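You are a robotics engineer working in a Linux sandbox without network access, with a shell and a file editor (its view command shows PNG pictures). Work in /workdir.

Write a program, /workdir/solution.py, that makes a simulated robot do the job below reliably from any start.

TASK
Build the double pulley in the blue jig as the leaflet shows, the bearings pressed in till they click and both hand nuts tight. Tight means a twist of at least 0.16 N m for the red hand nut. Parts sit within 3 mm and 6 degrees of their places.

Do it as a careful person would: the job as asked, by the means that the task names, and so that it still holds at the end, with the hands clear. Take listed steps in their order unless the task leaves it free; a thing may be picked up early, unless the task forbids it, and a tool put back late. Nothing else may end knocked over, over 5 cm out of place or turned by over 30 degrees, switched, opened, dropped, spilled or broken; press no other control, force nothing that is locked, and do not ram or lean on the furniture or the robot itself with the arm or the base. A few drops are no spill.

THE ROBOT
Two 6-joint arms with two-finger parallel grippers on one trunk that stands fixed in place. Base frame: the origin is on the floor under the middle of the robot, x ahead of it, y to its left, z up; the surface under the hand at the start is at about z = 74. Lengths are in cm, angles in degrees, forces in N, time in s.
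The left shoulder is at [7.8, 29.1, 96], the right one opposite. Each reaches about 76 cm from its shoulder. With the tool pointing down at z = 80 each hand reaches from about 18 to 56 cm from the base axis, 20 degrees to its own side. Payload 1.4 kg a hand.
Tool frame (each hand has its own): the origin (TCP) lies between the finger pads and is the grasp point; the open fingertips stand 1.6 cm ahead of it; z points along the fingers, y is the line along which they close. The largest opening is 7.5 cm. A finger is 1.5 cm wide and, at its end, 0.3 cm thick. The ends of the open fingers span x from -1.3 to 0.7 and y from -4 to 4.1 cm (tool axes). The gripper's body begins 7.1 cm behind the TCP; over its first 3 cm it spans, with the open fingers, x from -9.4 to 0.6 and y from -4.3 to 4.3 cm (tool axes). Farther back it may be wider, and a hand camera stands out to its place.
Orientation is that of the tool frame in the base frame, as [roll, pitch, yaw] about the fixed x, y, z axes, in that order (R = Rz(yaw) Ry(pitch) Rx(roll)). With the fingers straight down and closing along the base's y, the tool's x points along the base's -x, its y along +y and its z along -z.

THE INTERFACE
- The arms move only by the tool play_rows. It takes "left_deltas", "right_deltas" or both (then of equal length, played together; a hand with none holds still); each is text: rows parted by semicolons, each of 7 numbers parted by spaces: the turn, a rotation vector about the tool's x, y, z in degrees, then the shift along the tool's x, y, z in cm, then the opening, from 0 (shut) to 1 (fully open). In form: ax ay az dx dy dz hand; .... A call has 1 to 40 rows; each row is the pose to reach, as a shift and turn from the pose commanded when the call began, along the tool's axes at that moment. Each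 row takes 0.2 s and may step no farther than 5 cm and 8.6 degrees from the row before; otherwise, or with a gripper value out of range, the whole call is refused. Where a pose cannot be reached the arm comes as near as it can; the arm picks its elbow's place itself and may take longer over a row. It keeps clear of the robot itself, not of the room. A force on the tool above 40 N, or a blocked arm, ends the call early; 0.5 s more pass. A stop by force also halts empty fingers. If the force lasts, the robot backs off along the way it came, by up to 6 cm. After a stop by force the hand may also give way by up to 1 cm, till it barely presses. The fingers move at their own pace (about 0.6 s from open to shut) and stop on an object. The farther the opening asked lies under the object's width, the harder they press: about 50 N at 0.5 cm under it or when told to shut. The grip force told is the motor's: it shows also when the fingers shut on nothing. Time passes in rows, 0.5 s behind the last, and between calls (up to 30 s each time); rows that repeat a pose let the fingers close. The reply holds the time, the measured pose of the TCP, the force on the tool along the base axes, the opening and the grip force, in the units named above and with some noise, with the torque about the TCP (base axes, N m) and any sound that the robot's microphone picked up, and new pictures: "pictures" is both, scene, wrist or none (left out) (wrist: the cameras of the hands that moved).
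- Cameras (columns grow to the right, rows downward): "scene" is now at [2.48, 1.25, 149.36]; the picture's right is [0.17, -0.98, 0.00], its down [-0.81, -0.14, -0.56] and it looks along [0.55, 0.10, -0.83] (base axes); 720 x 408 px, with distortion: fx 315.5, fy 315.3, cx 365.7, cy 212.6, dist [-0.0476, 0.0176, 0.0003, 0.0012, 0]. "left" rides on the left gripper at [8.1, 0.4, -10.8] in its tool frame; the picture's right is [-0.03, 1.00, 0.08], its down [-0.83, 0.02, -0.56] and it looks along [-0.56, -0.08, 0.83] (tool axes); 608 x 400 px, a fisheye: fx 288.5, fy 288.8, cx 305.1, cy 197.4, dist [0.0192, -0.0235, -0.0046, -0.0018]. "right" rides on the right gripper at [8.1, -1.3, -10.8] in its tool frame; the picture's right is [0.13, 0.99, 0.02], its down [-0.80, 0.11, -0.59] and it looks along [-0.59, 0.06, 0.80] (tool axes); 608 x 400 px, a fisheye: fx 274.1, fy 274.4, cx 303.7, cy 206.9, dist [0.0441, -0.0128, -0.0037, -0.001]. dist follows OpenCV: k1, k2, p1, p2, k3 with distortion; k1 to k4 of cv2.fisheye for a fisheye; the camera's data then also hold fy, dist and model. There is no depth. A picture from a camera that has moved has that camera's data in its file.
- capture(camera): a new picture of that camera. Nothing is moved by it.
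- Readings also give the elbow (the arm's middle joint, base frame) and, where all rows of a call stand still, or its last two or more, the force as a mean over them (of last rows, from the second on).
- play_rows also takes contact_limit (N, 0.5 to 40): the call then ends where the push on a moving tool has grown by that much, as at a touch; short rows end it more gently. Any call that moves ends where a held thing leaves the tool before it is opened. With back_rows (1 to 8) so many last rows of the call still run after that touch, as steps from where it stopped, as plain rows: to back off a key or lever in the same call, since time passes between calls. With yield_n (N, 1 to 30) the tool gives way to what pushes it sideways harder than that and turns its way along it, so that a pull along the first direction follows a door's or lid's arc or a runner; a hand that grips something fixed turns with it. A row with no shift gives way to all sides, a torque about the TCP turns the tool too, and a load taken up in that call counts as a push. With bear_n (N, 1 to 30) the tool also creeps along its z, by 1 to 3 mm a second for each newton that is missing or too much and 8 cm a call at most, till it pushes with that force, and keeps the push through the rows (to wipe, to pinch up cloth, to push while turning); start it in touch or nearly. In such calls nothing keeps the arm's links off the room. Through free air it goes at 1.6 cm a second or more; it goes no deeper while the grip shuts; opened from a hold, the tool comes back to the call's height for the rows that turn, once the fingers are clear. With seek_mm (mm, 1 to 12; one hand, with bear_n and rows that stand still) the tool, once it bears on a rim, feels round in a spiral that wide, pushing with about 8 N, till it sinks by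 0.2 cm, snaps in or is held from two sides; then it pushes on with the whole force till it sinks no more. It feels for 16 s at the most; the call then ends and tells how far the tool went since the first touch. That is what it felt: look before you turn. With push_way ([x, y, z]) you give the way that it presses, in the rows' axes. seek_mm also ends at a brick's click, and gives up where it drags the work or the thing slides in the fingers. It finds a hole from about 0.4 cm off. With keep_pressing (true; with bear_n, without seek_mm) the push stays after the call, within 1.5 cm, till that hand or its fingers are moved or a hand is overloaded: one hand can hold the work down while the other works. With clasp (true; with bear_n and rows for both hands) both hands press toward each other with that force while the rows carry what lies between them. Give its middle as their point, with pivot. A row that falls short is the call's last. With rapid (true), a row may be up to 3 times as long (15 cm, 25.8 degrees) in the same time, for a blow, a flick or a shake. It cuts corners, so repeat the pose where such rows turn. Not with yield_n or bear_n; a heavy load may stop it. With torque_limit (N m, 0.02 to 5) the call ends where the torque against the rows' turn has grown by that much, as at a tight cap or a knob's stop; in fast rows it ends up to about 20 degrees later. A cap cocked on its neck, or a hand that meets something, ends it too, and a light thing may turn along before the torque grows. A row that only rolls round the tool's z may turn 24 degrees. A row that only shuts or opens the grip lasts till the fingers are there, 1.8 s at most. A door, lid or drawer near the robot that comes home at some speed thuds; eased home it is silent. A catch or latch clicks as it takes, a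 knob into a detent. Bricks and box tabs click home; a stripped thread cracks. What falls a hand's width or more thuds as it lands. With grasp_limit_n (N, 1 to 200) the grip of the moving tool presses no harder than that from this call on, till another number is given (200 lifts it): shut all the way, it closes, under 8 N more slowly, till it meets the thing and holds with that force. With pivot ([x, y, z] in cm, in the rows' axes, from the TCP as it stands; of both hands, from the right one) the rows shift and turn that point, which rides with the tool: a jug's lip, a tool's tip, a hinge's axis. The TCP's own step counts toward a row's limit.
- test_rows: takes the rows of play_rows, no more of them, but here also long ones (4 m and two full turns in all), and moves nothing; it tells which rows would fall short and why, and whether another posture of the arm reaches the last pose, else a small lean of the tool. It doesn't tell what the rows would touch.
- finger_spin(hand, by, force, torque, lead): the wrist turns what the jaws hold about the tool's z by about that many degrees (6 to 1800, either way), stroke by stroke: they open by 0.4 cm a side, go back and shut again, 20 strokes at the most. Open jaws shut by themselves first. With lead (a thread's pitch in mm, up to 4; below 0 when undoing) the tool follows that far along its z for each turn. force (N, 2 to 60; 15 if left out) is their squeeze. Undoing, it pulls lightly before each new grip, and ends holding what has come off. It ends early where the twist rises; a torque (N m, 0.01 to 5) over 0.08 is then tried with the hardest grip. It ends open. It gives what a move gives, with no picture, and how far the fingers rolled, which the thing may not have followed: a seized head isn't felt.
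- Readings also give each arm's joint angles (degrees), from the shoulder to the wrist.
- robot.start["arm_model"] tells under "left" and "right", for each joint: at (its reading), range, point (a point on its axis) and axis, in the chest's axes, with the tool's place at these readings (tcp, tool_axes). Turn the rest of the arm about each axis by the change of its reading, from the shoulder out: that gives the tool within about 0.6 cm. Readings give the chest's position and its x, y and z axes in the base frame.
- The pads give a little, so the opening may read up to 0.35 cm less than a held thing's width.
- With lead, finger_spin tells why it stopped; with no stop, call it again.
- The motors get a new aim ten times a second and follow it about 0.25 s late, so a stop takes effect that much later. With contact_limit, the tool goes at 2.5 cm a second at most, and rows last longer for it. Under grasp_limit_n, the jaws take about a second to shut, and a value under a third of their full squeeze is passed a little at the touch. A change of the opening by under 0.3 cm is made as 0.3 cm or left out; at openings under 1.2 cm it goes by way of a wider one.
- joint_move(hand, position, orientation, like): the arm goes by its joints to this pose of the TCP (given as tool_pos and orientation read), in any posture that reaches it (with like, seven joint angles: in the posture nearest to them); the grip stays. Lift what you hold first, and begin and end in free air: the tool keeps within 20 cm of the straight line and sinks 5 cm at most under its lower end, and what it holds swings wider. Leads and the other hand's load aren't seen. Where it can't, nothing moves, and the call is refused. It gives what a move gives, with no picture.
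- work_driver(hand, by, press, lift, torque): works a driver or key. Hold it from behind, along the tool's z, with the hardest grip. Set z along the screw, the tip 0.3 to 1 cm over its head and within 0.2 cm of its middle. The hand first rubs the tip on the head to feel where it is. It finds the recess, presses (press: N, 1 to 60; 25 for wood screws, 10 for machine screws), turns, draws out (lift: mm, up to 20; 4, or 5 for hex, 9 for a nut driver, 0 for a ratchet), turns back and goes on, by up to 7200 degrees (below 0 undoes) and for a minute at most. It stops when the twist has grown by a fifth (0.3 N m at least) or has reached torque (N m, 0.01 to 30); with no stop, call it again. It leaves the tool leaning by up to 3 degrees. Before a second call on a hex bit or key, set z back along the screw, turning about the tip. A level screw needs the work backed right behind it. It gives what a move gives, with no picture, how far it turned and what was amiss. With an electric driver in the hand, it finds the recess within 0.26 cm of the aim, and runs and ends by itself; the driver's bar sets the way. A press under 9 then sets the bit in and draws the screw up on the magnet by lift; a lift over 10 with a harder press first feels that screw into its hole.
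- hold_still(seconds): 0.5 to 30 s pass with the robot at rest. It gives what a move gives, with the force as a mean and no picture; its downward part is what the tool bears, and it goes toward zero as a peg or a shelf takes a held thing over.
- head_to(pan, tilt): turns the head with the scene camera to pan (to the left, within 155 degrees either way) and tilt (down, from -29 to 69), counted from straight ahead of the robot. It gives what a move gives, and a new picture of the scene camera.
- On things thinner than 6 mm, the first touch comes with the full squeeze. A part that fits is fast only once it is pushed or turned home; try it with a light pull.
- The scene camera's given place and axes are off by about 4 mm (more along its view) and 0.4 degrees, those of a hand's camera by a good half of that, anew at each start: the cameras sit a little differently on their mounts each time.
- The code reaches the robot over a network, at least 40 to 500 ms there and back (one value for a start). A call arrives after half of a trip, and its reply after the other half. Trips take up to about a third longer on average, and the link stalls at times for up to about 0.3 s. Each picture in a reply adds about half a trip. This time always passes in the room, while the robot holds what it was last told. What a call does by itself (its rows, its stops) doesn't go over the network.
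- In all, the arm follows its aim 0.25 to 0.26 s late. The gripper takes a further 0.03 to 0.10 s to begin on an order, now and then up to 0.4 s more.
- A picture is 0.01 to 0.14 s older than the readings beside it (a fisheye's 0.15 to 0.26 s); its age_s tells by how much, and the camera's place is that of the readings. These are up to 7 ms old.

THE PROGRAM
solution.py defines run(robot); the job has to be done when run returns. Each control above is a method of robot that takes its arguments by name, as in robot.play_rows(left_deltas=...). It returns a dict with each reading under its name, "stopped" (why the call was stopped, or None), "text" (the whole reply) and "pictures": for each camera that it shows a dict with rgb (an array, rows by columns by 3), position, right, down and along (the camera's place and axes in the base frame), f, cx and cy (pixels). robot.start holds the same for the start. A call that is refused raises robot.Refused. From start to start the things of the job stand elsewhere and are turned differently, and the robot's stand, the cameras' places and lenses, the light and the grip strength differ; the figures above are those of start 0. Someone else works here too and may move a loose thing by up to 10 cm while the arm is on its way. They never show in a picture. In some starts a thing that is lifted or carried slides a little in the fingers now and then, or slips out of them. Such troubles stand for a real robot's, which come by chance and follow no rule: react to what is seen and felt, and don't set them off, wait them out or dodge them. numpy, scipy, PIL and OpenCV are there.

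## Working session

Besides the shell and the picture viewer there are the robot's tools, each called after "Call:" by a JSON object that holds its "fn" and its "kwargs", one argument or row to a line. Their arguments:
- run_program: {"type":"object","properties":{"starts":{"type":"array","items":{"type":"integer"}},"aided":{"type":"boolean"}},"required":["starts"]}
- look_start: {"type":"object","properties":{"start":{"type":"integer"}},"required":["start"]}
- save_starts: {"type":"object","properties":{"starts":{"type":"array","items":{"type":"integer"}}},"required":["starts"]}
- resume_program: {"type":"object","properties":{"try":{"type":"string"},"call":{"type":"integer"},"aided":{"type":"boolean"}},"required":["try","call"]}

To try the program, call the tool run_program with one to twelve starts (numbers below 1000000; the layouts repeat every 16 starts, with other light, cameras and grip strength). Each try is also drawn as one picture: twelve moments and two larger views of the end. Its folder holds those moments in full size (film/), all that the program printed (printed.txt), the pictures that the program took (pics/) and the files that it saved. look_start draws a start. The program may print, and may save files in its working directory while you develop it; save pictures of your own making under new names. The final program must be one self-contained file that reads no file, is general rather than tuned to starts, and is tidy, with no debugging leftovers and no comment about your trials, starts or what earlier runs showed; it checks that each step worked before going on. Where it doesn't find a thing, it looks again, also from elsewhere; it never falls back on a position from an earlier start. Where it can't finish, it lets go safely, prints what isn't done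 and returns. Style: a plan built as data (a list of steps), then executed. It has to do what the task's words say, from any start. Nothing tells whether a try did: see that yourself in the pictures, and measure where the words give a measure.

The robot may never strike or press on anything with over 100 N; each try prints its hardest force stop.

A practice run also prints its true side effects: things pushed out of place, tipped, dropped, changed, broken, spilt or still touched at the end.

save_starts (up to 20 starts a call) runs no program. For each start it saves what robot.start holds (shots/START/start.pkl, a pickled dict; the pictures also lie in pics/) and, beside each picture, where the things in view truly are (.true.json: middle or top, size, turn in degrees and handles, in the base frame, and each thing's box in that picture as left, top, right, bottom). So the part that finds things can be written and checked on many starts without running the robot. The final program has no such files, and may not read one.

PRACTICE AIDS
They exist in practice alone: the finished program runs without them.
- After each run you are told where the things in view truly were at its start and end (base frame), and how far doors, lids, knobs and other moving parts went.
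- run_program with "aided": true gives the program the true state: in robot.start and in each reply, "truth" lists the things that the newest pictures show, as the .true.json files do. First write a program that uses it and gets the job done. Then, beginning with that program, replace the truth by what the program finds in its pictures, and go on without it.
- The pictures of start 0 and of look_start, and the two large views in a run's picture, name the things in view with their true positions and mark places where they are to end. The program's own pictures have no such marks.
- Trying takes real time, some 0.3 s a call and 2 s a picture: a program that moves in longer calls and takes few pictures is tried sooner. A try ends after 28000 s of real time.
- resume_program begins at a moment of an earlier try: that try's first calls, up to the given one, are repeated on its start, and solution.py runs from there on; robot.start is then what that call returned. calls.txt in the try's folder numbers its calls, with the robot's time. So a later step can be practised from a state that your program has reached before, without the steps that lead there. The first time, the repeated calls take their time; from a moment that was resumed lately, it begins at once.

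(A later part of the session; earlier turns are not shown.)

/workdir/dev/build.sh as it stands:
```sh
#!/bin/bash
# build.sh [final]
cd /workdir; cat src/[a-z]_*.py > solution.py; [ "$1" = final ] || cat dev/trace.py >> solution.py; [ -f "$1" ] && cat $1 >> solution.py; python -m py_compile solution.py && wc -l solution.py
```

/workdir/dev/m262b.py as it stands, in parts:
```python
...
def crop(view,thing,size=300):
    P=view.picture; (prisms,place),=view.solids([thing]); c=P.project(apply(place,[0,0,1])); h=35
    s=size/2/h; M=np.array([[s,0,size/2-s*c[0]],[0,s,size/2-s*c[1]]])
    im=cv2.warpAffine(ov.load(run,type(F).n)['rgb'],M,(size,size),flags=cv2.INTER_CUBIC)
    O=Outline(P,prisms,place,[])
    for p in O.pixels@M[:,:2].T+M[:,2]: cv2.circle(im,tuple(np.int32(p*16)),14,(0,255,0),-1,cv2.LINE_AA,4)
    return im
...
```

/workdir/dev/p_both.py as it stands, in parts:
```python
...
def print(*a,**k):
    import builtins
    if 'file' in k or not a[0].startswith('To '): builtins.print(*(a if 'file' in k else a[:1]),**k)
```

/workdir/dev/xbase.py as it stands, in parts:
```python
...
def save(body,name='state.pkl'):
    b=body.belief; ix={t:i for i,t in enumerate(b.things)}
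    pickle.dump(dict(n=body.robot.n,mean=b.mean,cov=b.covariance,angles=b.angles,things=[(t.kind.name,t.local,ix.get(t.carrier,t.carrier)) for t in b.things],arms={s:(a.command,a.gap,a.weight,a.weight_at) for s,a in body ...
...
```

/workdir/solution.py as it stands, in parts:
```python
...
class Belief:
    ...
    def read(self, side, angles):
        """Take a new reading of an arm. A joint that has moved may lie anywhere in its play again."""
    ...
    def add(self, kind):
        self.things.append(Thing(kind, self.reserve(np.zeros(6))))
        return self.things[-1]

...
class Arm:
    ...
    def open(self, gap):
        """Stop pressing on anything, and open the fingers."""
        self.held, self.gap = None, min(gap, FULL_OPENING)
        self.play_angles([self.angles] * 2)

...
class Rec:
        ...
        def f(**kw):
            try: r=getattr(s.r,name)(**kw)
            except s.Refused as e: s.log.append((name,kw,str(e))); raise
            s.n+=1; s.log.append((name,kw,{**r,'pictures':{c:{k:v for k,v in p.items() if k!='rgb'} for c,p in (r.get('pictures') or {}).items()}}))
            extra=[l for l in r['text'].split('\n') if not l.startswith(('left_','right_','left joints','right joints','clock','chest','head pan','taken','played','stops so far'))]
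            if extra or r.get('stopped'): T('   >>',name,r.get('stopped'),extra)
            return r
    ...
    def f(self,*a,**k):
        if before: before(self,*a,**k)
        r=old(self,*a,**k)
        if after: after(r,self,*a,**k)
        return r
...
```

```bash
cd /workdir; for s in 292 289 284 275 277 268; do echo == $s; awk '/STEP press/{f=1} f' runs/074_start$s/trace.txt | awk '/ F \[/{pp=p; p=$0; next} /look /{l=$0; next} /push/{print l; print "      " pp; print}' | sed 's/TRUE d\[[^]]*\]//; s/![a-z]*[0-9]*:[^ ]*//g; s/wheel.*//' | cut -c1-130 | paste - - - | awk '{$1=$1; print}' | cut -c1-210; done; echo; awk '/STEP put the second wheel/{f=1} /STEP put the first bearing/{f=0} f' runs/074_start292/trace.txt | sed 's/![a-z]*[0-9]*:[^ ]*//g' | cut -c1-170 | sed -n 6,60p
```

```text
== 292
337 look r bear11 q0.74/2.2/58 base[4.60 -0.01 2.76] y-29.5 t0.9 pinch[0.16 0.18 1.90] op1.39 F1 t0 339 F [2.30 -0.40 6.40] z 82.19 bear [52.9, -34.3, 79.7] 1 340 push 8 False
346 look r bear11 q0.75/2.3/60 base[4.60 -0.02 2.75] y-29.6 t1.0 pinch[0.21 -0.03 1.97] op1.39 F1 t0 350 F [-3.10 -0.10 14.60] z 81.8 bear [53.0, -34.3, 79.6] 0 351 push 24 True
360 look r bear6 q0.70/2.4/66 base[-4.58 -0.05 2.73] y-110.3 t3.5 pinch[0.77 -0.19 1.90] op1.39 F0 t0 362 F [6.40 -1.30 7.20] z 82.09 bear [48.2, -41.9, 79.7] 0 363 push 8 False
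369 look r bear6 q0.73/2.7/58 base[-4.58 -0.06 2.77] y-110.3 t0.9 pinch[0.34 -0.17 1.91] op1.39 F-0 t0 374 F [2.10 -0.30 18.20] z 81.67 bear [48.2, -41.9, 79.6] 0 375 push 24 True
== 289
306 look l bear11 q0.63/1.9/53 base[4.58 -0.04 2.76] y-80.1 t2.7 pinch[-0.19 0.07 2.08] op1.43 F-0 t0 308 F [5.80 -1.60 7.00] z 80.2 bear [51.9, 8.1, 78.4] 6 309 push 8 False
315 look l bear11 q0.63/3.0/57 base[4.56 -0.10 2.78] y-80.1 t1.1 pinch[0.16 -0.09 1.85] op1.43 F1 t0 319 F [4.00 -1.90 14.30] z 80.16 bear [52.0, 8.0, 78.3] 0 320 push 24 True
333 look l bear6 q0.68/1.8/63 base[-4.64 -0.05 2.77] y-119.6 t0.7 pinch[0.19 -0.05 1.86] op1.43 F0 t0 335 F [1.90 -0.90 7.50] z 80.35 bear [53.2, -0.7, 78.4] 0 336 push 8 False
342 look l bear6 q0.63/2.0/64 base[-4.66 -0.05 2.77] y-119.4 t0.9 pinch[0.14 -0.04 1.90] op1.43 F1 t0 346 F [-4.90 1.30 14.90] z 80.0 bear [53.2, -0.7, 78.3] 0 347 push 24 True
== 284
247 look l bear11 q0.68/1.8/40 base[4.63 -0.05 2.86] y-110.7 t0.7 pinch[-0.20 -0.08 1.87] op1.41 F-0 t0 249 F [4.40 -3.80 8.60] z 81.3 bear [49.1, 1.0, 79.0] 7 250 push 8 False
260 look l bear11 q0.69/2.2/50 base[4.59 -0.10 2.80] y-111.0 t0.7 pinch[0.14 0.02 1.86] op1.41 F-1 t0 264 F [-2.00 1.60 14.10] z 80.98 bear [49.1, 1.0, 78.8] 0 265 push 24 True
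276 look l bear6 q0.75/1.9/59 base[-4.66 -0.02 2.76] y-89.4 t0.7 pinch[0.14 0.14 1.94] op1.41 F2 t0 278 F [4.00 -4.00 7.90] z 81.56 bear [49.3, -7.7, 78.9] 1 279 push 8 False
289 look l bear6 q0.68/2.0/59 base[-4.66 -0.02 2.76] y-88.6 t0.7 pinch[0.15 -0.08 1.96] op1.41 F0 t0 293 F [1.50 -1.30 14.80] z 81.12 bear [49.3, -7.7, 78.8] 0 294 push 24 True
== 275
290 look r bear11 q0.59/3.8/74 base[4.63 -0.04 2.75] y-69.5 t1.6 pinch[0.89 -0.00 1.88] op1.40 F1 t0 292 F [3.40 1.30 10.60] z 82.1 bear [52.7, -4.1, 79.8] 1 293 push 8 False
303 look r bear11 q0.61/3.1/59 base[4.64 -0.05 2.77] y-69.9 t1.2 pinch[0.36 -0.01 1.82] op1.40 F-0 t0 307 F [-2.10 -2.20 12.80] z 81.77 bear [52.6, -4.1, 79.7] 0 308 push 24 True
317 look r bear6 q0.70/3.3/60 base[-4.56 -0.04 3.23] y-139.1 t4.4 pinch[0.36 -0.02 1.91] op1.40 F-0 t8 319 F [0.90 0.30 5.00] z 82.02 bear [52.7, -13.1, 79.8] 5 320 push 8 False
326 look r bear6 q0.50/3.4/53 base[-4.53 -0.07 2.80] y-139.0 t1.1 pinch[0.32 0.06 1.69] op1.40 F1 t0 330 F [3.40 1.80 11.70] z 81.73 bear [52.7, -13.1, 79.7] 0 331 push 24 True
== 277
281 look r bear6 q0.55/3.7/68 base[4.58 0.03 2.79] y-50.5 t1.6 pinch[0.32 0.04 1.99] op1.37 F-1 t0 283 F [2.10 1.90 6.90] z 81.39 bear [52.1, -12.8, 79.9] 0 284 push 8 False
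290 look r bear6 q0.58/3.6/63 base[4.58 -0.00 2.79] y-50.6 t1.6 pinch[0.24 0.02 1.92] op1.37 F0 t0 294 F [-2.00 -0.80 15.30] z 81.2 bear [52.1, -12.9, 79.8] 0 295 push 24 True
304 look r bear11 q0.22/5.7/38 NO base[-4.62 -0.05 3.10] y-61.8 t10.5 pinch[-0.21 -0.01 1.57] op1.37 F1 t0 306 F [-4.50 -0.60 7.40] z 81.59 bear [50.6, -21.2, 79.9] 1 307 push 8 False
313 look r bear11 q0.61/4.0/63 base[-4.62 -0.01 2.80] y-61.2 t1.4 pinch[0.34 0.15 1.88] op1.37 F1 t0 317 F [-1.40 0.00 14.70] z 81.46 bear [50.6, -21.2, 79.8] 0 318 push 24 True
== 268
245 look r bear11 q0.59/3.4/60 base[4.56 0.00 2.80] y-100.0 t1.2 pinch[0.33 0.14 1.65] op1.36 F2 t0 247 F [4.00 3.40 7.60] z 81.01 bear [49.0, 0.8, 78.9] 1 248 push 8 False
254 look r bear11 q0.65/3.3/62 base[4.55 -0.03 2.80] y-100.0 t1.2 pinch[0.21 0.05 1.87] op1.36 F0 t0 260 F [0.40 -0.30 21.70] z 80.4 bear [49.0, 0.8, 78.8] 1 261 push 24 True
270 look r bear6 q0.52/3.3/56 base[-4.58 -0.03 2.79] y-68.8 t1.3 pinch[0.26 -0.00 1.83] op1.36 F-0 t0 272 F [1.80 0.50 7.90] z 80.88 bear [49.3, -7.8, 78.9] 4 273 push 8 False
279 look r bear6 q0.51/3.3/48 base[-4.57 -0.04 2.79] y-68.9 t1.0 pinch[0.19 0.02 1.62] op1.36 F0 t0 284 F [-0.70 0.20 19.00] z 80.62 bear [49.3, -7.8, 78.8] 0 285 push 24 True

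152   close_in r whee5 q0.69/4.3/377  base[20.90 -10.70 -2.04] y-57.9 t0.1 pinch[-0.11 0.10 1.42] op7.50 F0 TRUE d[0.0 -0.2 0.3] t0
154   grasp    r whee5 q0.66/1.5/369  base[21.00 -10.73 -2.05] y-57.4 t0.6 pinch[-0.17 0.03 1.45] op6.83 F-1 TRUE d[0.1 -0.2 0.3] t0
156   take     r whee5 q0.68/2.9/366  base[20.94 -10.68 0.87] y-57.1 t0.9 pinch[-0.23 -0.02 1.46] op6.83 F-1 TRUE d[-0.0 -0.2 0.4] t0
157    >> play_rows stopped in row 8 (right hand): the held thing left the tool; the commanded pose is now the measured one ['stopped in row 8 (right hand): the held thin
157 SETBACK the right arm was stopped: stopped in row 8 (right hand): the held thing left the tool; the commanded pose is now the measured one
162   found whee5 [70.74 -24.65 74.96]
162   examine whee5 [70.74 -24.65 74.96]
173   examined True 0.78/t1 0.78/t1 0.78/t1 0.78/t1 0.77/t1 0.70/t178 [70.77 -24.78 0.00] t0 TRUE d[0.4 -0.4 0.4] t0
173  take whee5 right cost 10.5 pitch 45 roll 0 at [70.00 -24.65] q [ 8 67 58  8 13 15] to [48.63 -42.82] [ -23   85    3  127  -24 -148]
176   take     r whee5 q0.79/4.3/236  base[22.36 -9.98 -2.04] y-129.1 t0.1 pinch[0.18 0.27 12.85] op7.48 F1 TRUE d[0.3 -0.4 0.4] t0
178   close_in r whee5 q0.70/3.1/371  base[22.37 -9.88 -2.04] y-129.2 t0.1 pinch[0.16 -0.02 3.78] op7.48 F1 TRUE d[0.2 -0.3 0.4] t0
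180   close_in r whee5 q0.67/6.9/379 NO base[22.36 -9.88 -2.04] y-129.2 t0.1 pinch[-0.05 -0.02 1.54] op7.48 F1 TRUE d[0.2 -0.3 0.4] t0
182   close_in r whee5 q0.68/7.1/380 NO base[22.35 -9.89 -2.04] y-129.2 t0.1 pinch[-0.01 0.02 1.33] op7.48 F0 TRUE d[0.2 -0.3 0.4] t0
184   grasp    r whee5 q0.69/1.8/359  base[21.85 -9.47 -2.03] y-122.3 t0.8 pinch[0.61 0.21 1.32] op6.77 F-1 TRUE d[-0.4 -0.4 0.4] t0
186   take     r whee5 q0.65/1.7/347  base[21.76 -9.24 0.49] y-121.7 t1.7 pinch[0.67 0.23 1.30] op6.77 F-0 TRUE d[-0.5 -0.4 0.5] t0
189   fit      r whee5 q0.61/2.2/346  base[-4.54 0.08 9.28] y-60.0 t0.9 pinch[0.73 0.23 1.32] op6.77 F-1 TRUE d[-0.2 -0.9 0.6] t1
191   enter    r whee5 q0.58/1.7/347  base[-4.72 0.04 6.91] y-60.0 t0.1 pinch[0.77 0.24 1.35] op6.77 F-2 TRUE d[-0.3 -0.9 0.6] t1
193   enter    r whee5 q0.59/1.4/344  base[-4.52 -0.16 6.62] y-60.1 t0.5 pinch[0.77 0.23 1.32] op6.77 F4 TRUE d[-0.2 -0.9 0.6] t1
193   rub
195   enter    r whee5 q0.60/1.3/344  base[-4.54 -0.02 6.63] y-59.9 t0.3 pinch[0.78 0.25 1.31] op6.77 F2 TRUE d[-0.2 -0.9 0.6] t1
197   enter    r whee5 q0.59/0.6/344  base[-4.68 -0.08 7.00] y-60.2 t0.1 pinch[0.80 0.25 1.29] op6.77 F-2 TRUE d[-0.3 -0.9 0.7] t1
199   enter    r whee5 q0.57/0.4/309  base[-4.57 -0.16 6.65] y-60.2 t0.7 pinch[0.78 0.25 1.30] op6.77 F2 TRUE d[-0.3 -1.0 0.6] t2
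199   rub
201   enter    r whee5 q0.58/0.9/344  base[-4.54 -0.11 6.64] y-60.0 t0.4 pinch[0.80 0.24 1.30] op6.77 F4 TRUE d[-0.2 -0.9 0.6] t1
203   enter    r whee5 q0.59/1.5/343  base[-4.65 -0.06 7.07] y-59.5 t0.2 pinch[0.82 0.27 1.30] op6.77 F0 TRUE d[-0.3 -1.0 0.6] t1
205   enter    r whee5 q0.59/0.5/344  base[-4.49 -0.13 6.66] y-60.8 t1.1 pinch[0.75 0.22 1.37] op6.77 F3 TRUE d[-0.3 -1.0 0.6] t2
205   rub
207   enter    r whee5 q0.59/1.5/345  base[-4.56 -0.05 6.65] y-59.5 t0.2 pinch[0.80 0.22 1.33] op6.77 F2 TRUE d[-0.3 -0.9 0.6] t1
209   enter    r whee5 q0.59/1.6/343  base[-4.63 -0.07 7.19] y-59.5 t0.3 pinch[0.82 0.24 1.30] op6.77 F-0 TRUE d[-0.3 -1.0 0.6] t1
211   enter    r whee5 q0.59/0.9/344  base[-4.51 -0.07 6.66] y-60.1 t1.1 pinch[0.80 0.24 1.30] op6.77 F4 TRUE d[-0.3 -1.0 0.6] t2
211   rub
213   enter    r whee5 q0.61/0.9/343  base[-4.43 0.03 6.67] y-59.6 t0.5 pinch[0.82 0.25 1.30] op6.77 F1 TRUE d[-0.3 -1.0 0.6] t2
215   enter    r whee5 q0.61/1.6/343  base[-4.58 -0.09 7.04] y-60.1 t0.3 pinch[0.83 0.25 1.33] op6.77 F0 TRUE d[-0.3 -1.0 0.7] t1
217   enter    r whee5 q0.59/0.8/331  base[-4.49 -0.04 6.67] y-60.3 t1.3 pinch[0.81 0.25 1.33] op6.77 F2 TRUE d[-0.3 -1.0 0.6] t2
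217   rub
219   enter    r whee5 q0.59/1.4/335  base[-4.43 -0.02 6.68] y-59.9 t0.1 pinch[0.85 0.23 1.33] op6.77 F2 TRUE d[-0.3 -1.0 0.6] t1
219 SETBACK the wheel does not go on
219   resting [49.00 -13.00 74.99] t0 pitch 46 [ 22  35 125 -29  -5  -4]
222   set_down r whee5 q0.56/1.3/344  base[20.63 14.88 9.28] y-79.5 t0.8 pinch[0.88 0.25 1.31] op6.77 F-0 TRUE d[-0.4 -0.7 0.7] t0
224   set_down r whee5 q0.65/1.9/344  base[20.98 15.15 -0.80] y-79.8 t0.4 pinch[0.90 0.24 1.33] op6.77 F-1 TRUE d[-0.4 -0.8 0.6] t1
229   found whee5 [49.82 -12.31 75.02]
229   examine whee5 [49.82 -12.31 75.02]
240   examined False 0.23/t0 0.22/t0 0.22/t0 0.22/t0 0.21/t180 0.21/t179
243   found whee5 [46.39 -6.85 75.03]
243   examine whee5 [46.39 -6.85 75.03]
254   examined True 0.76/t1 0.76/t1 0.76/t1 0.76/t1 0.76/t1 0.68/t179 [46.38 -6.84 0.00] t0 TRUE d[0.2 -0.1 0.4] t0
254  take whee5 right cost 1.7 pitch 15 roll 0 at [46.08 -7.02] q [32 47 87 28  1  3] to [48.47 -41.79] [-15  44  84  53  16 109]
257   take     r whee5 q0.77/1.2/228  base[24.63 20.58 -2.01] y153.2 t0.2 pinch[-0.22 0.14 12.06] op7.50 F-1 TRUE d[0.2 -0.2 0.4] t0
259   close_in r whee5 q0.81/1.1/317  base[24.65 20.58 -2.01] y153.2 t0.2 pinch[-0.16 -0.12 3.53] op7.50 F0 TRUE d[0.2 -0.2 0.4] t0
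261   close_in r whee5 q0.80/1.9/347  base[24.63 20.58 -2.01] y153.4 t0.2 pinch[-0.05 -0.11 1.13] op7.50 F0 TRUE d[0.2 -0.2 0.4] t0
263   grasp    r whee5 q0.80/1.6/321  base[24.64 20.49 -2.00] y153.8 t0.1 pinch[-0.02 0.02 1.12] op6.77 F0 TRUE d[0.2 -0.1 0.4] t0
265   take     r whee5 q0.79/3.3/326  base[24.61 20.67 0.83] y153.9 t0.2 pinch[-0.05 0.05 1.06] op6.77 F-1 TRUE d[-0.0 0.0 0.4] t0
268   fit      r whee5 q0.71/1.7/323  base[-4.48 -0.13 9.45] y159.4 t0.5 pinch[-0.02 0.04 1.09] op6.77 F-1 TRUE d[0.0 -0.3 0.6] t1
270   enter    r whee5 q0.69/3.0/322  base[-4.73 0.10 6.95] y160.1 t0.5 pinch[-0.01 -0.00 1.10] op6.77 F-3 TRUE d[0.1 -0.2 0.5] t1
272   enter    r whee5 q0.66/1.0/320  base[-4.73 0.15 5.26] y159.9 t0.3 pinch[-0.02 0.01 1.08] op6.77 F-1 TRUE d[0.0 -0.2 0.5] t0
```

```bash
cd /workdir && dev/build.sh final && grep -n "print(\|truth\|pickle\|TODO\|start [0-9]\|run [0-9]" solution.py; awk '{ if (length>135) print FILENAME": "FNR": "length }' solution.py; rm -rf dev/src_075; cp -r src dev/src_075; cp solution.py dev/final_075.py; python3 - <<'EOF'
import ast,re,collections
s=open('/workdir/solution.py').read(); t=ast.parse(s)
names=set()
for n in ast.walk(t):
    if isinstance(n,(ast.FunctionDef,ast.ClassDef)): names.add(n.name)
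for n in t.body:
    if isinstance(n,ast.Assign):
        for x in ast.walk(n.targets[0]):
            if isinstance(x,ast.Name): names.add(x.id)
    if isinstance(n,(ast.Import,ast.ImportFrom)): names|={a.asname or a.name for a in n.names}
c=collections.Counter(re.findall(r'\w+',s))
print('used once:',[n for n in names if c[n]<2])
EOF
```

```text
2373 solution.py
2362:            print(f"To {step.text}: {setback}.")
2371:            print("Not done:", "; ".join(left.text for left in plan[index:-1] or plan[-1:]) + ".")
2373:    print("The pulley is built.")
used once: ['__matmul__']
```

Call:
{"fn": "run_program", "kwargs": {
  "starts": [296,297,298,299,300,301,302,303,304,305,306,307]
}}

```text
start 296: the program ran to its end; ended at 1780 s after 791 calls; force stops 0; side effects: none; picture: runs/075_start296/film.png
truly, at the start (base frame, cm): studded side plate middle [66.8, 33.8, 77.0], turned -128.0 degrees; orange cable guard middle [30.2, -15.1, 75.9], turned -159.0 degrees; drilled side plate middle [60.1, -16.7, 75.4], turned 82.0 degrees; brass bush middle [33.4, 15.8, 75.0], turned -142.0 degrees; black pulley wheel middle [46.8, 42.7, 75.0], turned 137.0 degrees; white spacer middle [35.1, 37.6, 74.5], turned -62.0 degrees; brass bush middle [37.2, -14.2, 75.0], turned 122.0 degrees; black pulley wheel middle [36.6, -21.2, 75.0], turned 63.0 degrees; ball bearing middle [35.5, 28.4, 74.5], turned 117.0 degrees; red hand nut middle [37.0, 3.3, 75.1], turned 159.0 degrees; ball bearing middle [45.5, 15.9, 74.5], turned 85.0 degrees; red hand nut middle [34.2, -4.9, 75.1], turned 68.0 degrees; plate rest middle [59.9, -17.2, 74.6], turned -73.0 degrees
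truly, at the end (base frame, cm): studded side plate middle [52.1, 5.3, 78.8], turned -93.0 degrees; orange cable guard middle [52.1, 5.2, 78.1], turned -93.0 degrees; drilled side plate middle [52.0, 5.2, 80.3], turned 86.0 degrees; black pulley wheel middle [52.4, 9.5, 78.0], turned 51.0 degrees; black pulley wheel middle [51.8, 1.0, 78.0], turned 97.0 degrees; red hand nut middle [52.3, 9.6, 81.6], turned 116.0 degrees; red hand nut middle [51.9, 1.1, 81.6], turned 42.0 degrees; yellow weight plate middle [43.8, 87.3, 77.7], turned -3.0 degrees
The pulley is built.

start 297: the program ran to its end; ended at 1665 s after 755 calls; force stops 0; side effects: none; picture: runs/075_start297/film.png
truly, at the start (base frame, cm): studded side plate middle [52.0, 30.8, 77.1], turned -97.0 degrees; orange cable guard middle [37.4, 19.7, 76.0], turned 158.0 degrees; drilled side plate middle [52.3, -17.6, 75.4], turned 67.0 degrees; brass bush middle [62.4, -11.5, 75.0], turned 118.0 degrees; black pulley wheel middle [34.1, 45.5, 75.0], turned 124.0 degrees; white spacer middle [62.1, 12.8, 74.4], turned -29.0 degrees; brass bush middle [39.9, 28.2, 75.0], turned 126.0 degrees; black pulley wheel middle [44.5, -28.2, 75.0], turned -54.0 degrees; white spacer middle [31.0, -11.7, 74.4], turned -6.0 degrees; ball bearing middle [60.5, 7.3, 74.4], turned -84.0 degrees; red hand nut middle [33.0, 31.4, 75.1], turned -13.0 degrees; ball bearing middle [33.3, -24.6, 74.4], turned -165.0 degrees; red hand nut middle [31.0, 9.7, 75.1], turned -86.0 degrees; plate rest middle [52.8, -17.6, 74.6], turned -122.0 degrees
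truly, at the end (base frame, cm): studded side plate middle [52.1, 9.4, 79.1], turned -89.0 degrees; orange cable guard middle [52.2, 9.4, 78.3], turned 91.0 degrees; drilled side plate middle [52.2, 9.4, 80.6], turned 91.0 degrees; black pulley wheel middle [52.1, 13.9, 78.2], turned 34.0 degrees; black pulley wheel middle [52.2, 4.8, 78.2], turned -4.0 degrees; red hand nut middle [51.9, 14.0, 82.1], turned 145.0 degrees; red hand nut middle [52.0, 4.9, 82.1], turned 144.0 degrees
The pulley is built.

start 298: the program ran to its end; ended at 1832 s after 804 calls; force stops 0; side effects: none; picture: runs/075_start298/film.png
truly, at the start (base frame, cm): studded side plate middle [71.2, 2.0, 76.3], turned 64.0 degrees; orange cable guard middle [35.3, -33.8, 75.2], turned 55.0 degrees; drilled side plate middle [52.0, -45.6, 74.6], turned -43.0 degrees; brass bush middle [44.9, -32.0, 74.2], turned 1.0 degrees; black pulley wheel middle [61.6, 21.4, 74.2], turned 39.0 degrees; white spacer middle [44.0, 23.9, 73.6], turned -79.0 degrees; brass bush middle [46.1, 17.5, 74.2], turned -35.0 degrees; black pulley wheel middle [40.3, -53.2, 74.2], turned 40.0 degrees; white spacer middle [61.1, -50.1, 73.6], turned -151.0 degrees; ball bearing middle [51.2, 21.7, 73.6], turned -159.0 degrees; red hand nut middle [42.8, -37.3, 74.3], turned 31.0 degrees; ball bearing middle [67.1, -17.0, 73.6], turned 151.0 degrees; red hand nut middle [37.9, -8.9, 74.3], turned 174.0 degrees; plate rest middle [51.5, -45.7, 73.8], turned -79.0 degrees
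truly, at the end (base frame, cm): studded side plate middle [56.4, -16.1, 78.2], turned 75.0 degrees; orange cable guard middle [56.4, -16.1, 77.5], turned 75.0 degrees; drilled side plate middle [56.4, -16.0, 79.7], turned 76.0 degrees; black pulley wheel middle [55.2, -20.3, 77.3], turned 12.0 degrees; white spacer middle [55.3, -20.3, 79.0], turned -135.0 degrees; black pulley wheel middle [57.5, -11.8, 77.3], turned 121.0 degrees; ball bearing middle [55.2, -20.3, 78.1], turned 167.0 degrees; red hand nut middle [55.4, -20.5, 81.1], turned -40.0 degrees; red hand nut middle [57.6, -11.7, 81.1], turned 33.0 degrees; plate rest middle [51.4, -45.8, 73.8], turned -79.0 degrees
The pulley is built.

start 299: the program ran to its end; ended at 1743 s after 674 calls; force stops 0; side effects: none; picture: runs/075_start299/film.png
truly, at the start (base frame, cm): studded side plate middle [57.1, 7.8, 76.6], turned 115.0 degrees; orange cable guard middle [59.4, -3.6, 75.5], turned -4.0 degrees; drilled side plate middle [54.7, -36.1, 75.0], turned 88.0 degrees; brass bush middle [37.6, -11.3, 74.6], turned -126.0 degrees; black pulley wheel middle [58.5, 23.3, 74.6], turned -76.0 degrees; white spacer middle [34.7, 10.1, 74.1], turned -59.0 degrees; brass bush middle [62.4, 0.0, 74.6], turned 11.0 degrees; black pulley wheel middle [26.1, -42.2, 74.6], turned -22.0 degrees; white spacer middle [31.3, -14.9, 74.1], turned -64.0 degrees; ball bearing middle [34.7, -5.1, 74.1], turned 136.0 degrees; red hand nut middle [49.4, 24.1, 74.7], turned -70.0 degrees; ball bearing middle [47.7, -36.0, 74.1], turned 120.0 degrees; red hand nut middle [28.7, -34.1, 74.7], turned 132.0 degrees; plate rest middle [54.5, -35.6, 74.2], turned -67.0 degrees; leaflet middle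 [78.0, -22.5, 86.5], turned -98.0 degrees
truly, at the end (base frame, cm): studded side plate middle [49.1, -9.6, 78.5], turned 80.0 degrees; orange cable guard middle [49.1, -9.6, 77.8], turned 79.0 degrees; drilled side plate middle [49.0, -9.6, 79.9], turned -101.0 degrees; black pulley wheel middle [49.8, -5.4, 77.6], turned -139.0 degrees; black pulley wheel middle [48.2, -13.8, 77.6], turned 52.0 degrees; ball bearing middle [48.2, -13.8, 78.4], turned 124.0 degrees; red hand nut middle [48.4, -13.8, 81.3], turned 29.0 degrees; ball bearing middle [49.8, -5.4, 78.4], turned 150.0 degrees; red hand nut middle [49.8, -5.5, 81.3], turned -115.0 degrees; yellow weight plate middle [50.6, 72.8, 77.3], turned -10.0 degrees; red weight plate middle [51.4, 77.2, 79.1], turned -10.0 degrees; blue weight plate middle [52.1, 81.5, 78.1], turned -10.0 degrees; plate rest middle [54.6, -35.6, 74.2], turned -67.0 degrees
To put the first wheel on: the wheel does not show between the fingers.
The pulley is built.

start 300: the program ran to its end; ended at 1704 s after 691 calls; force stops 0; side effects: none; picture: runs/075_start300/film.png
truly, at the start (base frame, cm): studded side plate middle [32.8, 25.7, 77.0], turned -94.0 degrees; orange cable guard middle [47.6, 13.4, 76.0], turned 122.0 degrees; drilled side plate middle [58.6, -27.5, 75.4], turned 86.0 degrees; brass bush middle [43.9, -32.7, 75.0], turned 140.0 degrees; black pulley wheel middle [53.7, 28.4, 75.1], turned -82.0 degrees; white spacer middle [33.3, 3.0, 74.5], turned -94.0 degrees; brass bush middle [42.9, 3.6, 75.0], turned 142.0 degrees; black pulley wheel middle [64.6, 0.4, 75.1], turned 144.0 degrees; white spacer middle [55.0, -15.3, 74.5], turned 69.0 degrees; ball bearing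 middle [57.4, 18.0, 74.5], turned -172.0 degrees; red hand nut middle [37.9, -21.9, 75.1], turned -77.0 degrees; ball bearing middle [49.9, -22.2, 74.5], turned -146.0 degrees; red hand nut middle [51.8, 18.2, 75.1], turned -165.0 degrees; plate rest middle [58.3, -27.1, 74.6], turned -105.0 degrees
truly, at the end (base frame, cm): studded side plate middle [49.2, -3.4, 78.9], turned -89.0 degrees; orange cable guard middle [49.2, -3.5, 78.2], turned 91.0 degrees; drilled side plate middle [49.2, -3.5, 80.4], turned 91.0 degrees; black pulley wheel middle [49.1, 0.8, 78.1], turned -133.0 degrees; black pulley wheel middle [49.3, -7.7, 78.1], turned 129.0 degrees; ball bearing middle [49.1, 0.8, 78.8], turned 166.0 degrees; red hand nut middle [49.3, -7.9, 81.8], turned -78.0 degrees; ball bearing middle [49.3, -7.7, 78.8], turned -124.0 degrees; red hand nut middle [49.0, 1.0, 81.8], turned 138.0 degrees; yellow weight plate middle [33.6, 79.9, 77.7], turned 5.0 degrees; red weight plate middle [33.8, 82.1, 79.6], turned 2.0 degrees; blue weight plate middle [33.7, 86.5, 78.5], turned 2.0 degrees; slotted plate holder middle [33.6, 88.7, 75.3], turned -88.0 degrees
The pulley is built.

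start 301: the program ran to its end; ended at 1723 s after 719 calls; force stops 0; side effects: none; picture: runs/075_start301/film.png
truly, at the start (base frame, cm): studded side plate middle [61.2, 44.2, 76.4], turned 138.0 degrees; orange cable guard middle [49.7, 25.5, 75.3], turned 74.0 degrees; drilled side plate middle [64.1, -8.1, 74.5], turned 35.0 degrees; brass bush middle [41.1, 36.3, 74.3], turned -64.0 degrees; black pulley wheel middle [68.6, 25.7, 74.3], turned -165.0 degrees; white spacer middle [44.9, 4.3, 73.7], turned -12.0 degrees; brass bush middle [36.4, 26.2, 74.3], turned 148.0 degrees; black pulley wheel middle [66.5, 10.2, 74.3], turned -104.0 degrees; white spacer middle [49.2, 33.3, 73.7], turned -104.0 degrees; ball bearing middle [46.7, -26.0, 73.7], turned -76.0 degrees; red hand nut middle [41.6, 46.5, 74.4], turned -18.0 degrees; ball bearing middle [33.6, 4.4, 73.7], turned -39.0 degrees; red hand nut middle [44.8, -5.5, 74.4], turned -135.0 degrees
truly, at the end (base frame, cm): studded side plate middle [55.1, 11.7, 78.4], turned 92.0 degrees; orange cable guard middle [55.1, 11.8, 77.6], turned 91.0 degrees; drilled side plate middle [55.1, 11.7, 79.9], turned -88.0 degrees; black pulley wheel middle [54.9, 16.4, 77.5], turned 152.0 degrees; black pulley wheel middle [55.3, 7.2, 77.5], turned -112.0 degrees; red hand nut middle [55.2, 7.0, 81.4], turned -105.0 degrees; red hand nut middle [54.9, 16.2, 81.4], turned -92.0 degrees
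To put the second spacer on: the spacer is not where it was.
To put the second spacer on: the spacer is not where it was.
The pulley is built.

start 302: the program ran to its end; ended at 1559 s after 657 calls; force stops 0; side effects: none; picture: runs/075_start302/film.png
truly, at the start (base frame, cm): studded side plate middle [48.6, 33.7, 77.6], turned 165.0 degrees; orange cable guard middle [34.5, 22.7, 76.5], turned -18.0 degrees; drilled side plate middle [60.0, -13.3, 75.8], turned 78.0 degrees; brass bush middle [50.9, 16.9, 75.5], turned -48.0 degrees; black pulley wheel middle [56.8, -1.7, 75.5], turned -95.0 degrees; white spacer middle [53.0, 3.8, 74.9], turned 148.0 degrees; brass bush middle [43.6, -42.8, 75.5], turned 158.0 degrees; black pulley wheel middle [51.8, -22.4, 75.5], turned -93.0 degrees; white spacer middle [49.5, -9.9, 74.9], turned -9.0 degrees; ball bearing middle [39.6, 30.6, 74.9], turned -93.0 degrees; red hand nut middle [35.8, -6.2, 75.6], turned 78.0 degrees; ball bearing middle [53.1, -31.9, 74.9], turned 5.0 degrees; red hand nut middle [27.9, 28.3, 75.6], turned -94.0 degrees
truly, at the end (base frame, cm): studded side plate middle [46.5, 2.5, 79.5], turned 102.0 degrees; orange cable guard middle [46.5, 2.5, 78.8], turned -79.0 degrees; drilled side plate middle [46.5, 2.4, 81.0], turned 102.0 degrees; black pulley wheel middle [47.4, -1.8, 78.6], turned -61.0 degrees; black pulley wheel middle [45.6, 6.9, 78.6], turned -39.0 degrees; red hand nut middle [45.5, 6.8, 82.4], turned -136.0 degrees; red hand nut middle [47.4, -1.7, 82.4], turned 80.0 degrees; slotted plate holder middle [14.7, 90.3, 75.7], turned -78.0 degrees
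The pulley is built.

start 303: the program ran to its end; ended at 1629 s after 630 calls; force stops 0; side effects: none; picture: runs/075_start303/film.png
truly, at the start (base frame, cm): studded side plate middle [49.1, 34.9, 76.6], turned 102.0 degrees; orange cable guard middle [52.0, -11.4, 75.5], turned 174.0 degrees; drilled side plate middle [63.2, -16.5, 75.0], turned 132.0 degrees; brass bush middle [37.0, 5.4, 74.6], turned 106.0 degrees; black pulley wheel middle [36.2, 39.8, 74.6], turned -69.0 degrees; white spacer middle [43.2, 4.9, 74.1], turned -174.0 degrees; brass bush middle [58.1, -4.6, 74.6], turned -1.0 degrees; black pulley wheel middle [44.2, -22.6, 74.6], turned -109.0 degrees; white spacer middle [53.9, 22.5, 74.1], turned 79.0 degrees; ball bearing middle [39.8, 10.9, 74.1], turned -81.0 degrees; red hand nut middle [28.0, 23.8, 74.7], turned -133.0 degrees; ball bearing middle [34.5, 23.4, 74.1], turned -42.0 degrees; red hand nut middle [38.3, -3.1, 74.7], turned 136.0 degrees
truly, at the end (base frame, cm): studded side plate middle [48.1, 12.5, 78.5], turned 96.0 degrees; orange cable guard middle [48.0, 12.5, 77.8], turned -84.0 degrees; drilled side plate middle [48.0, 12.5, 79.9], turned -84.0 degrees; black pulley wheel middle [47.6, 16.7, 77.6], turned -143.0 degrees; black pulley wheel middle [48.5, 8.2, 77.6], turned -67.0 degrees; red hand nut middle [48.6, 8.2, 81.3], turned -13.0 degrees; red hand nut middle [47.7, 16.6, 81.3], turned -84.0 degrees; yellow weight plate middle [27.4, 92.3, 77.3], turned 6.0 degrees
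To put the first bearing on: the bearing does not show between the fingers.
The pulley is built.

start 304: the program ran to its end; ended at 1731 s after 708 calls; force stops 0; side effects: none; picture: runs/075_start304/film.png
truly, at the start (base frame, cm): studded side plate middle [39.7, 19.4, 77.1], turned 121.0 degrees; orange cable guard middle [48.9, 30.5, 76.0], turned 45.0 degrees; drilled side plate middle [48.9, -11.9, 75.3], turned 107.0 degrees; brass bush middle [32.6, 12.8, 75.0], turned 42.0 degrees; black pulley wheel middle [58.0, 45.3, 75.0], turned -142.0 degrees; white spacer middle [39.5, 31.9, 74.5], turned -131.0 degrees; brass bush middle [34.1, -6.1, 75.0], turned 139.0 degrees; black pulley wheel middle [46.4, -29.7, 75.0], turned 59.0 degrees; white spacer middle [37.8, 37.4, 74.5], turned -98.0 degrees; ball bearing middle [60.1, 14.0, 74.5], turned 78.0 degrees; red hand nut middle [29.6, 36.0, 75.1], turned -111.0 degrees; ball bearing middle [35.6, -15.3, 74.5], turned 2.0 degrees; red hand nut middle [62.7, -7.7, 75.1], turned 166.0 degrees; plate rest middle [48.3, -11.8, 74.5], turned -70.0 degrees
truly, at the end (base frame, cm): studded side plate middle [51.8, 11.4, 79.1], turned 93.0 degrees; orange cable guard middle [51.9, 11.5, 78.4], turned 93.0 degrees; drilled side plate middle [51.8, 11.4, 80.6], turned 92.0 degrees; black pulley wheel middle [51.7, 16.0, 78.2], turned 155.0 degrees; black pulley wheel middle [52.0, 7.0, 78.2], turned 121.0 degrees; red hand nut middle [51.5, 15.9, 82.1], turned -176.0 degrees; red hand nut middle [52.0, 7.1, 82.1], turned 111.0 degrees
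The pulley is built.

start 305: the program ran to its end; ended at 1795 s after 783 calls; force stops 0; side effects: none; picture: runs/075_start305/film.png
truly, at the start (base frame, cm): studded side plate middle [68.4, 36.3, 76.5], turned -79.0 degrees; orange cable guard middle [61.0, 4.1, 75.4], turned -94.0 degrees; drilled side plate middle [63.6, -17.7, 74.9], turned 129.0 degrees; brass bush middle [40.8, -10.3, 74.4], turned -8.0 degrees; black pulley wheel middle [37.1, -22.2, 74.5], turned -22.0 degrees; white spacer middle [35.7, -1.6, 73.9], turned 32.0 degrees; brass bush middle [52.2, -15.7, 74.4], turned 50.0 degrees; black pulley wheel middle [51.8, 39.2, 74.5], turned 120.0 degrees; white spacer middle [64.6, -30.4, 73.9], turned 3.0 degrees; ball bearing middle [38.2, 14.8, 73.9], turned -141.0 degrees; red hand nut middle [41.5, 11.4, 74.6], turned -169.0 degrees; ball bearing middle [32.1, 10.3, 73.9], turned -139.0 degrees; red hand nut middle [27.9, 33.8, 74.6], turned -88.0 degrees; plate rest middle [63.3, -18.0, 74.0], turned -68.0 degrees
truly, at the end (base frame, cm): studded side plate middle [52.6, 3.7, 78.4], turned -83.0 degrees; orange cable guard middle [52.7, 3.6, 77.7], turned -84.0 degrees; drilled side plate middle [52.7, 3.6, 79.9], turned 97.0 degrees; black pulley wheel middle [53.2, -0.7, 77.5], turned 21.0 degrees; black pulley wheel middle [52.1, 8.0, 77.5], turned 51.0 degrees; red hand nut middle [52.0, 8.2, 81.4], turned 112.0 degrees; ball bearing middle [53.2, -0.7, 78.3], turned -161.0 degrees; red hand nut middle [53.2, -0.6, 81.4], turned 112.0 degrees; yellow weight plate middle [28.9, 82.7, 77.1], turned 8.0 degrees; red weight plate middle [28.2, 87.0, 79.0], turned 8.0 degrees; blue weight plate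 middle [27.6, 91.4, 77.9], turned 8.0 degrees; slotted plate holder middle [27.3, 93.5, 74.7], turned -82.0 degrees
The pulley is built.

start 306: the program ran to its end; ended at 2055 s after 886 calls; force stops 0; side effects: none; picture: runs/075_start306/film.png
truly, at the start (base frame, cm): studded side plate middle [44.0, 27.6, 76.7], turned 93.0 degrees; orange cable guard middle [39.5, 16.6, 75.6], turned -167.0 degrees; drilled side plate middle [58.3, -20.5, 74.9], turned -59.0 degrees; brass bush middle [42.1, -29.9, 74.6], turned -147.0 degrees; black pulley wheel middle [38.6, 3.4, 74.6], turned -119.0 degrees; white spacer middle [33.3, -4.6, 74.0], turned -68.0 degrees; brass bush middle [33.7, -25.7, 74.6], turned 105.0 degrees; black pulley wheel middle [35.3, -39.1, 74.6], turned 70.0 degrees; white spacer middle [32.3, -0.3, 74.0], turned 154.0 degrees; ball bearing middle [60.7, 18.9, 74.0], turned -12.0 degrees; red hand nut middle [31.4, 17.8, 74.7], turned -14.0 degrees; ball bearing middle [58.1, -3.9, 74.0], turned 62.0 degrees; red hand nut middle [41.1, -8.9, 74.7], turned -11.0 degrees; plate rest middle [58.4, -20.2, 74.1], turned -76.0 degrees
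truly, at the end (base frame, cm): studded side plate middle [51.4, -0.3, 78.7], turned 86.0 degrees; orange cable guard middle [51.3, -0.3, 77.9], turned -94.0 degrees; drilled side plate middle [51.3, -0.3, 80.2], turned 85.0 degrees; black pulley wheel middle [51.7, 4.2, 77.8], turned -137.0 degrees; black pulley wheel middle [51.0, -4.8, 77.8], turned 134.0 degrees; red hand nut middle [51.2, -4.8, 81.7], turned -19.0 degrees; red hand nut middle [51.8, 4.3, 81.7], turned 52.0 degrees; yellow weight plate middle [44.2, 81.9, 77.2], turned -4.0 degrees; red weight plate middle [44.5, 86.3, 79.1], turned -4.0 degrees
To put the first bush on: the bush does not show between the fingers.
The pulley is built.

start 307: the program ran to its end; ended at 2094 s after 897 calls; force stops 0; side effects: none; picture: runs/075_start307/film.png
truly, at the start (base frame, cm): studded side plate middle [65.0, -10.1, 77.8], turned -63.0 degrees; orange cable guard middle [36.4, 13.8, 76.7], turned -152.0 degrees; drilled side plate middle [64.2, -33.1, 76.0], turned 95.0 degrees; brass bush middle [50.3, 13.5, 75.7], turned 149.0 degrees; black pulley wheel middle [53.3, -27.6, 75.7], turned 138.0 degrees; white spacer middle [38.5, 0.4, 75.1], turned -28.0 degrees; brass bush middle [47.0, 8.7, 75.7], turned 109.0 degrees; black pulley wheel middle [49.2, -36.7, 75.7], turned 53.0 degrees; white spacer middle [35.8, -20.0, 75.1], turned -123.0 degrees; ball bearing middle [33.6, 23.0, 75.1], turned -160.0 degrees; red hand nut middle [46.5, 22.5, 75.8], turned -73.0 degrees; ball bearing middle [44.4, -8.5, 75.1], turned 109.0 degrees; red hand nut middle [39.4, -24.5, 75.8], turned 55.0 degrees
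truly, at the end (base frame, cm): studded side plate middle [52.7, -8.5, 79.8], turned -90.0 degrees; orange cable guard middle [52.8, -8.6, 79.0], turned 90.0 degrees; drilled side plate middle [52.8, -8.6, 81.3], turned -90.0 degrees; black pulley wheel middle [52.8, -4.0, 78.9], turned -167.0 degrees; black pulley wheel middle [52.8, -13.0, 78.9], turned 119.0 degrees; red hand nut middle [52.9, -13.1, 82.8], turned -36.0 degrees; ball bearing middle [52.8, -4.0, 79.7], turned 124.0 degrees; red hand nut middle [52.6, -4.0, 82.8], turned 180.0 degrees; yellow weight plate middle [39.3, 72.8, 78.3], turned 1.0 degrees; red weight plate middle [39.3, 77.2, 80.2], turned 1.0 degrees; blue weight plate middle [39.3, 81.6, 79.1], turned 1.0 degrees; slotted plate holder middle [39.2, 83.8, 75.9], turned -89.0 degrees
To lay the studded plate in the jig: the right arm was stopped: stopped in row 11 (right hand): the held thing left the tool; the commanded pose is now the measured one.
To put the second bearing on: the bearing does not show between the fingers.
The pulley is built.
```

```bash
cd /workdir && cmp solution.py runs/075_start307/solution.py && echo same file; python3 - <<'EOF'
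from PIL import Image, ImageDraw
out=Image.new('RGB',(4*480,3*272))
for i,s in enumerate(range(296,308)):
    im=Image.open(f'runs/075_start{s}/film.png').convert('RGB')
    import glob
    fs=sorted(glob.glob(f'runs/075_start{s}/film/*'))
    if i==0: print([f.split('/')[-1] for f in fs])
    t=Image.open(fs[min(11,len(fs)-1)]).convert('RGB'); w,h=t.size
    t=t.crop((int(w*.2),0,int(w*.95),int(h*.75))).resize((480,272),Image.LANCZOS)
    ImageDraw.Draw(t).text((4,258),str(s),fill='yellow')
    out.paste(t,(480*(i%4),272*(i//4)))
out.save('dev/ends_075.png')
EOF
```

```text
same file
['00_0s.png', '01_43s.png', '02_102s.png', '03_153s.png', '04_249s.png', '05_398s.png', '06_613s.png', '07_809s.png', '08_1002s.png', '09_1186s.png', '10_1460s.png', '11_1780s.png']
```

View /workdir/dev/ends_075.png

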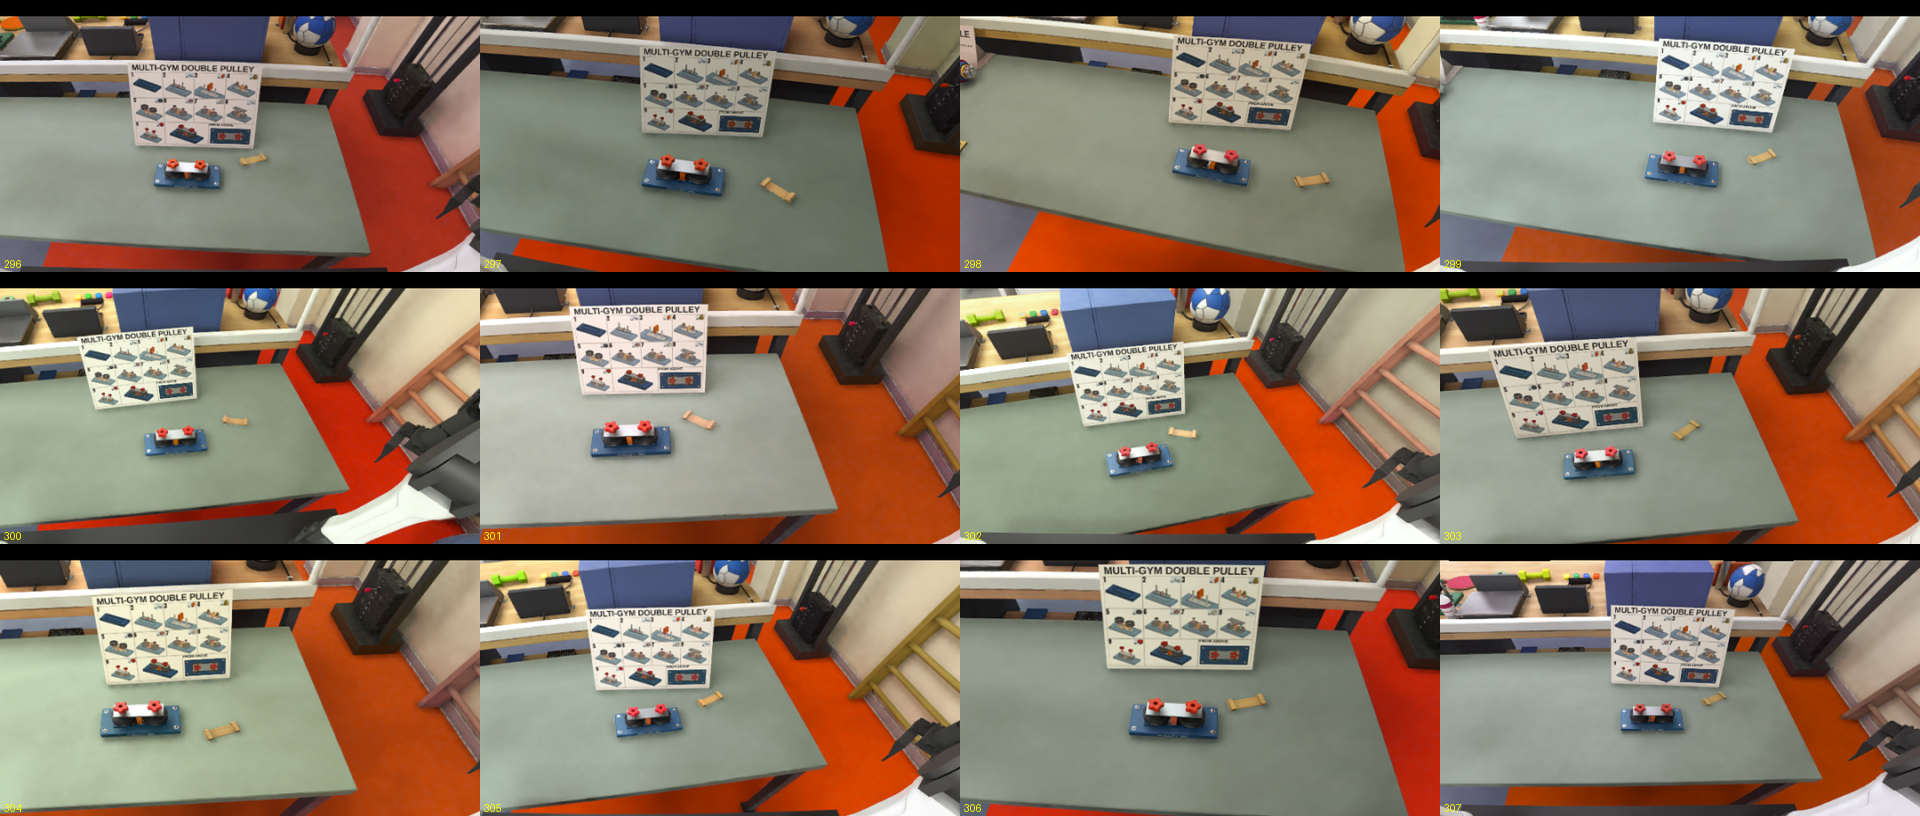

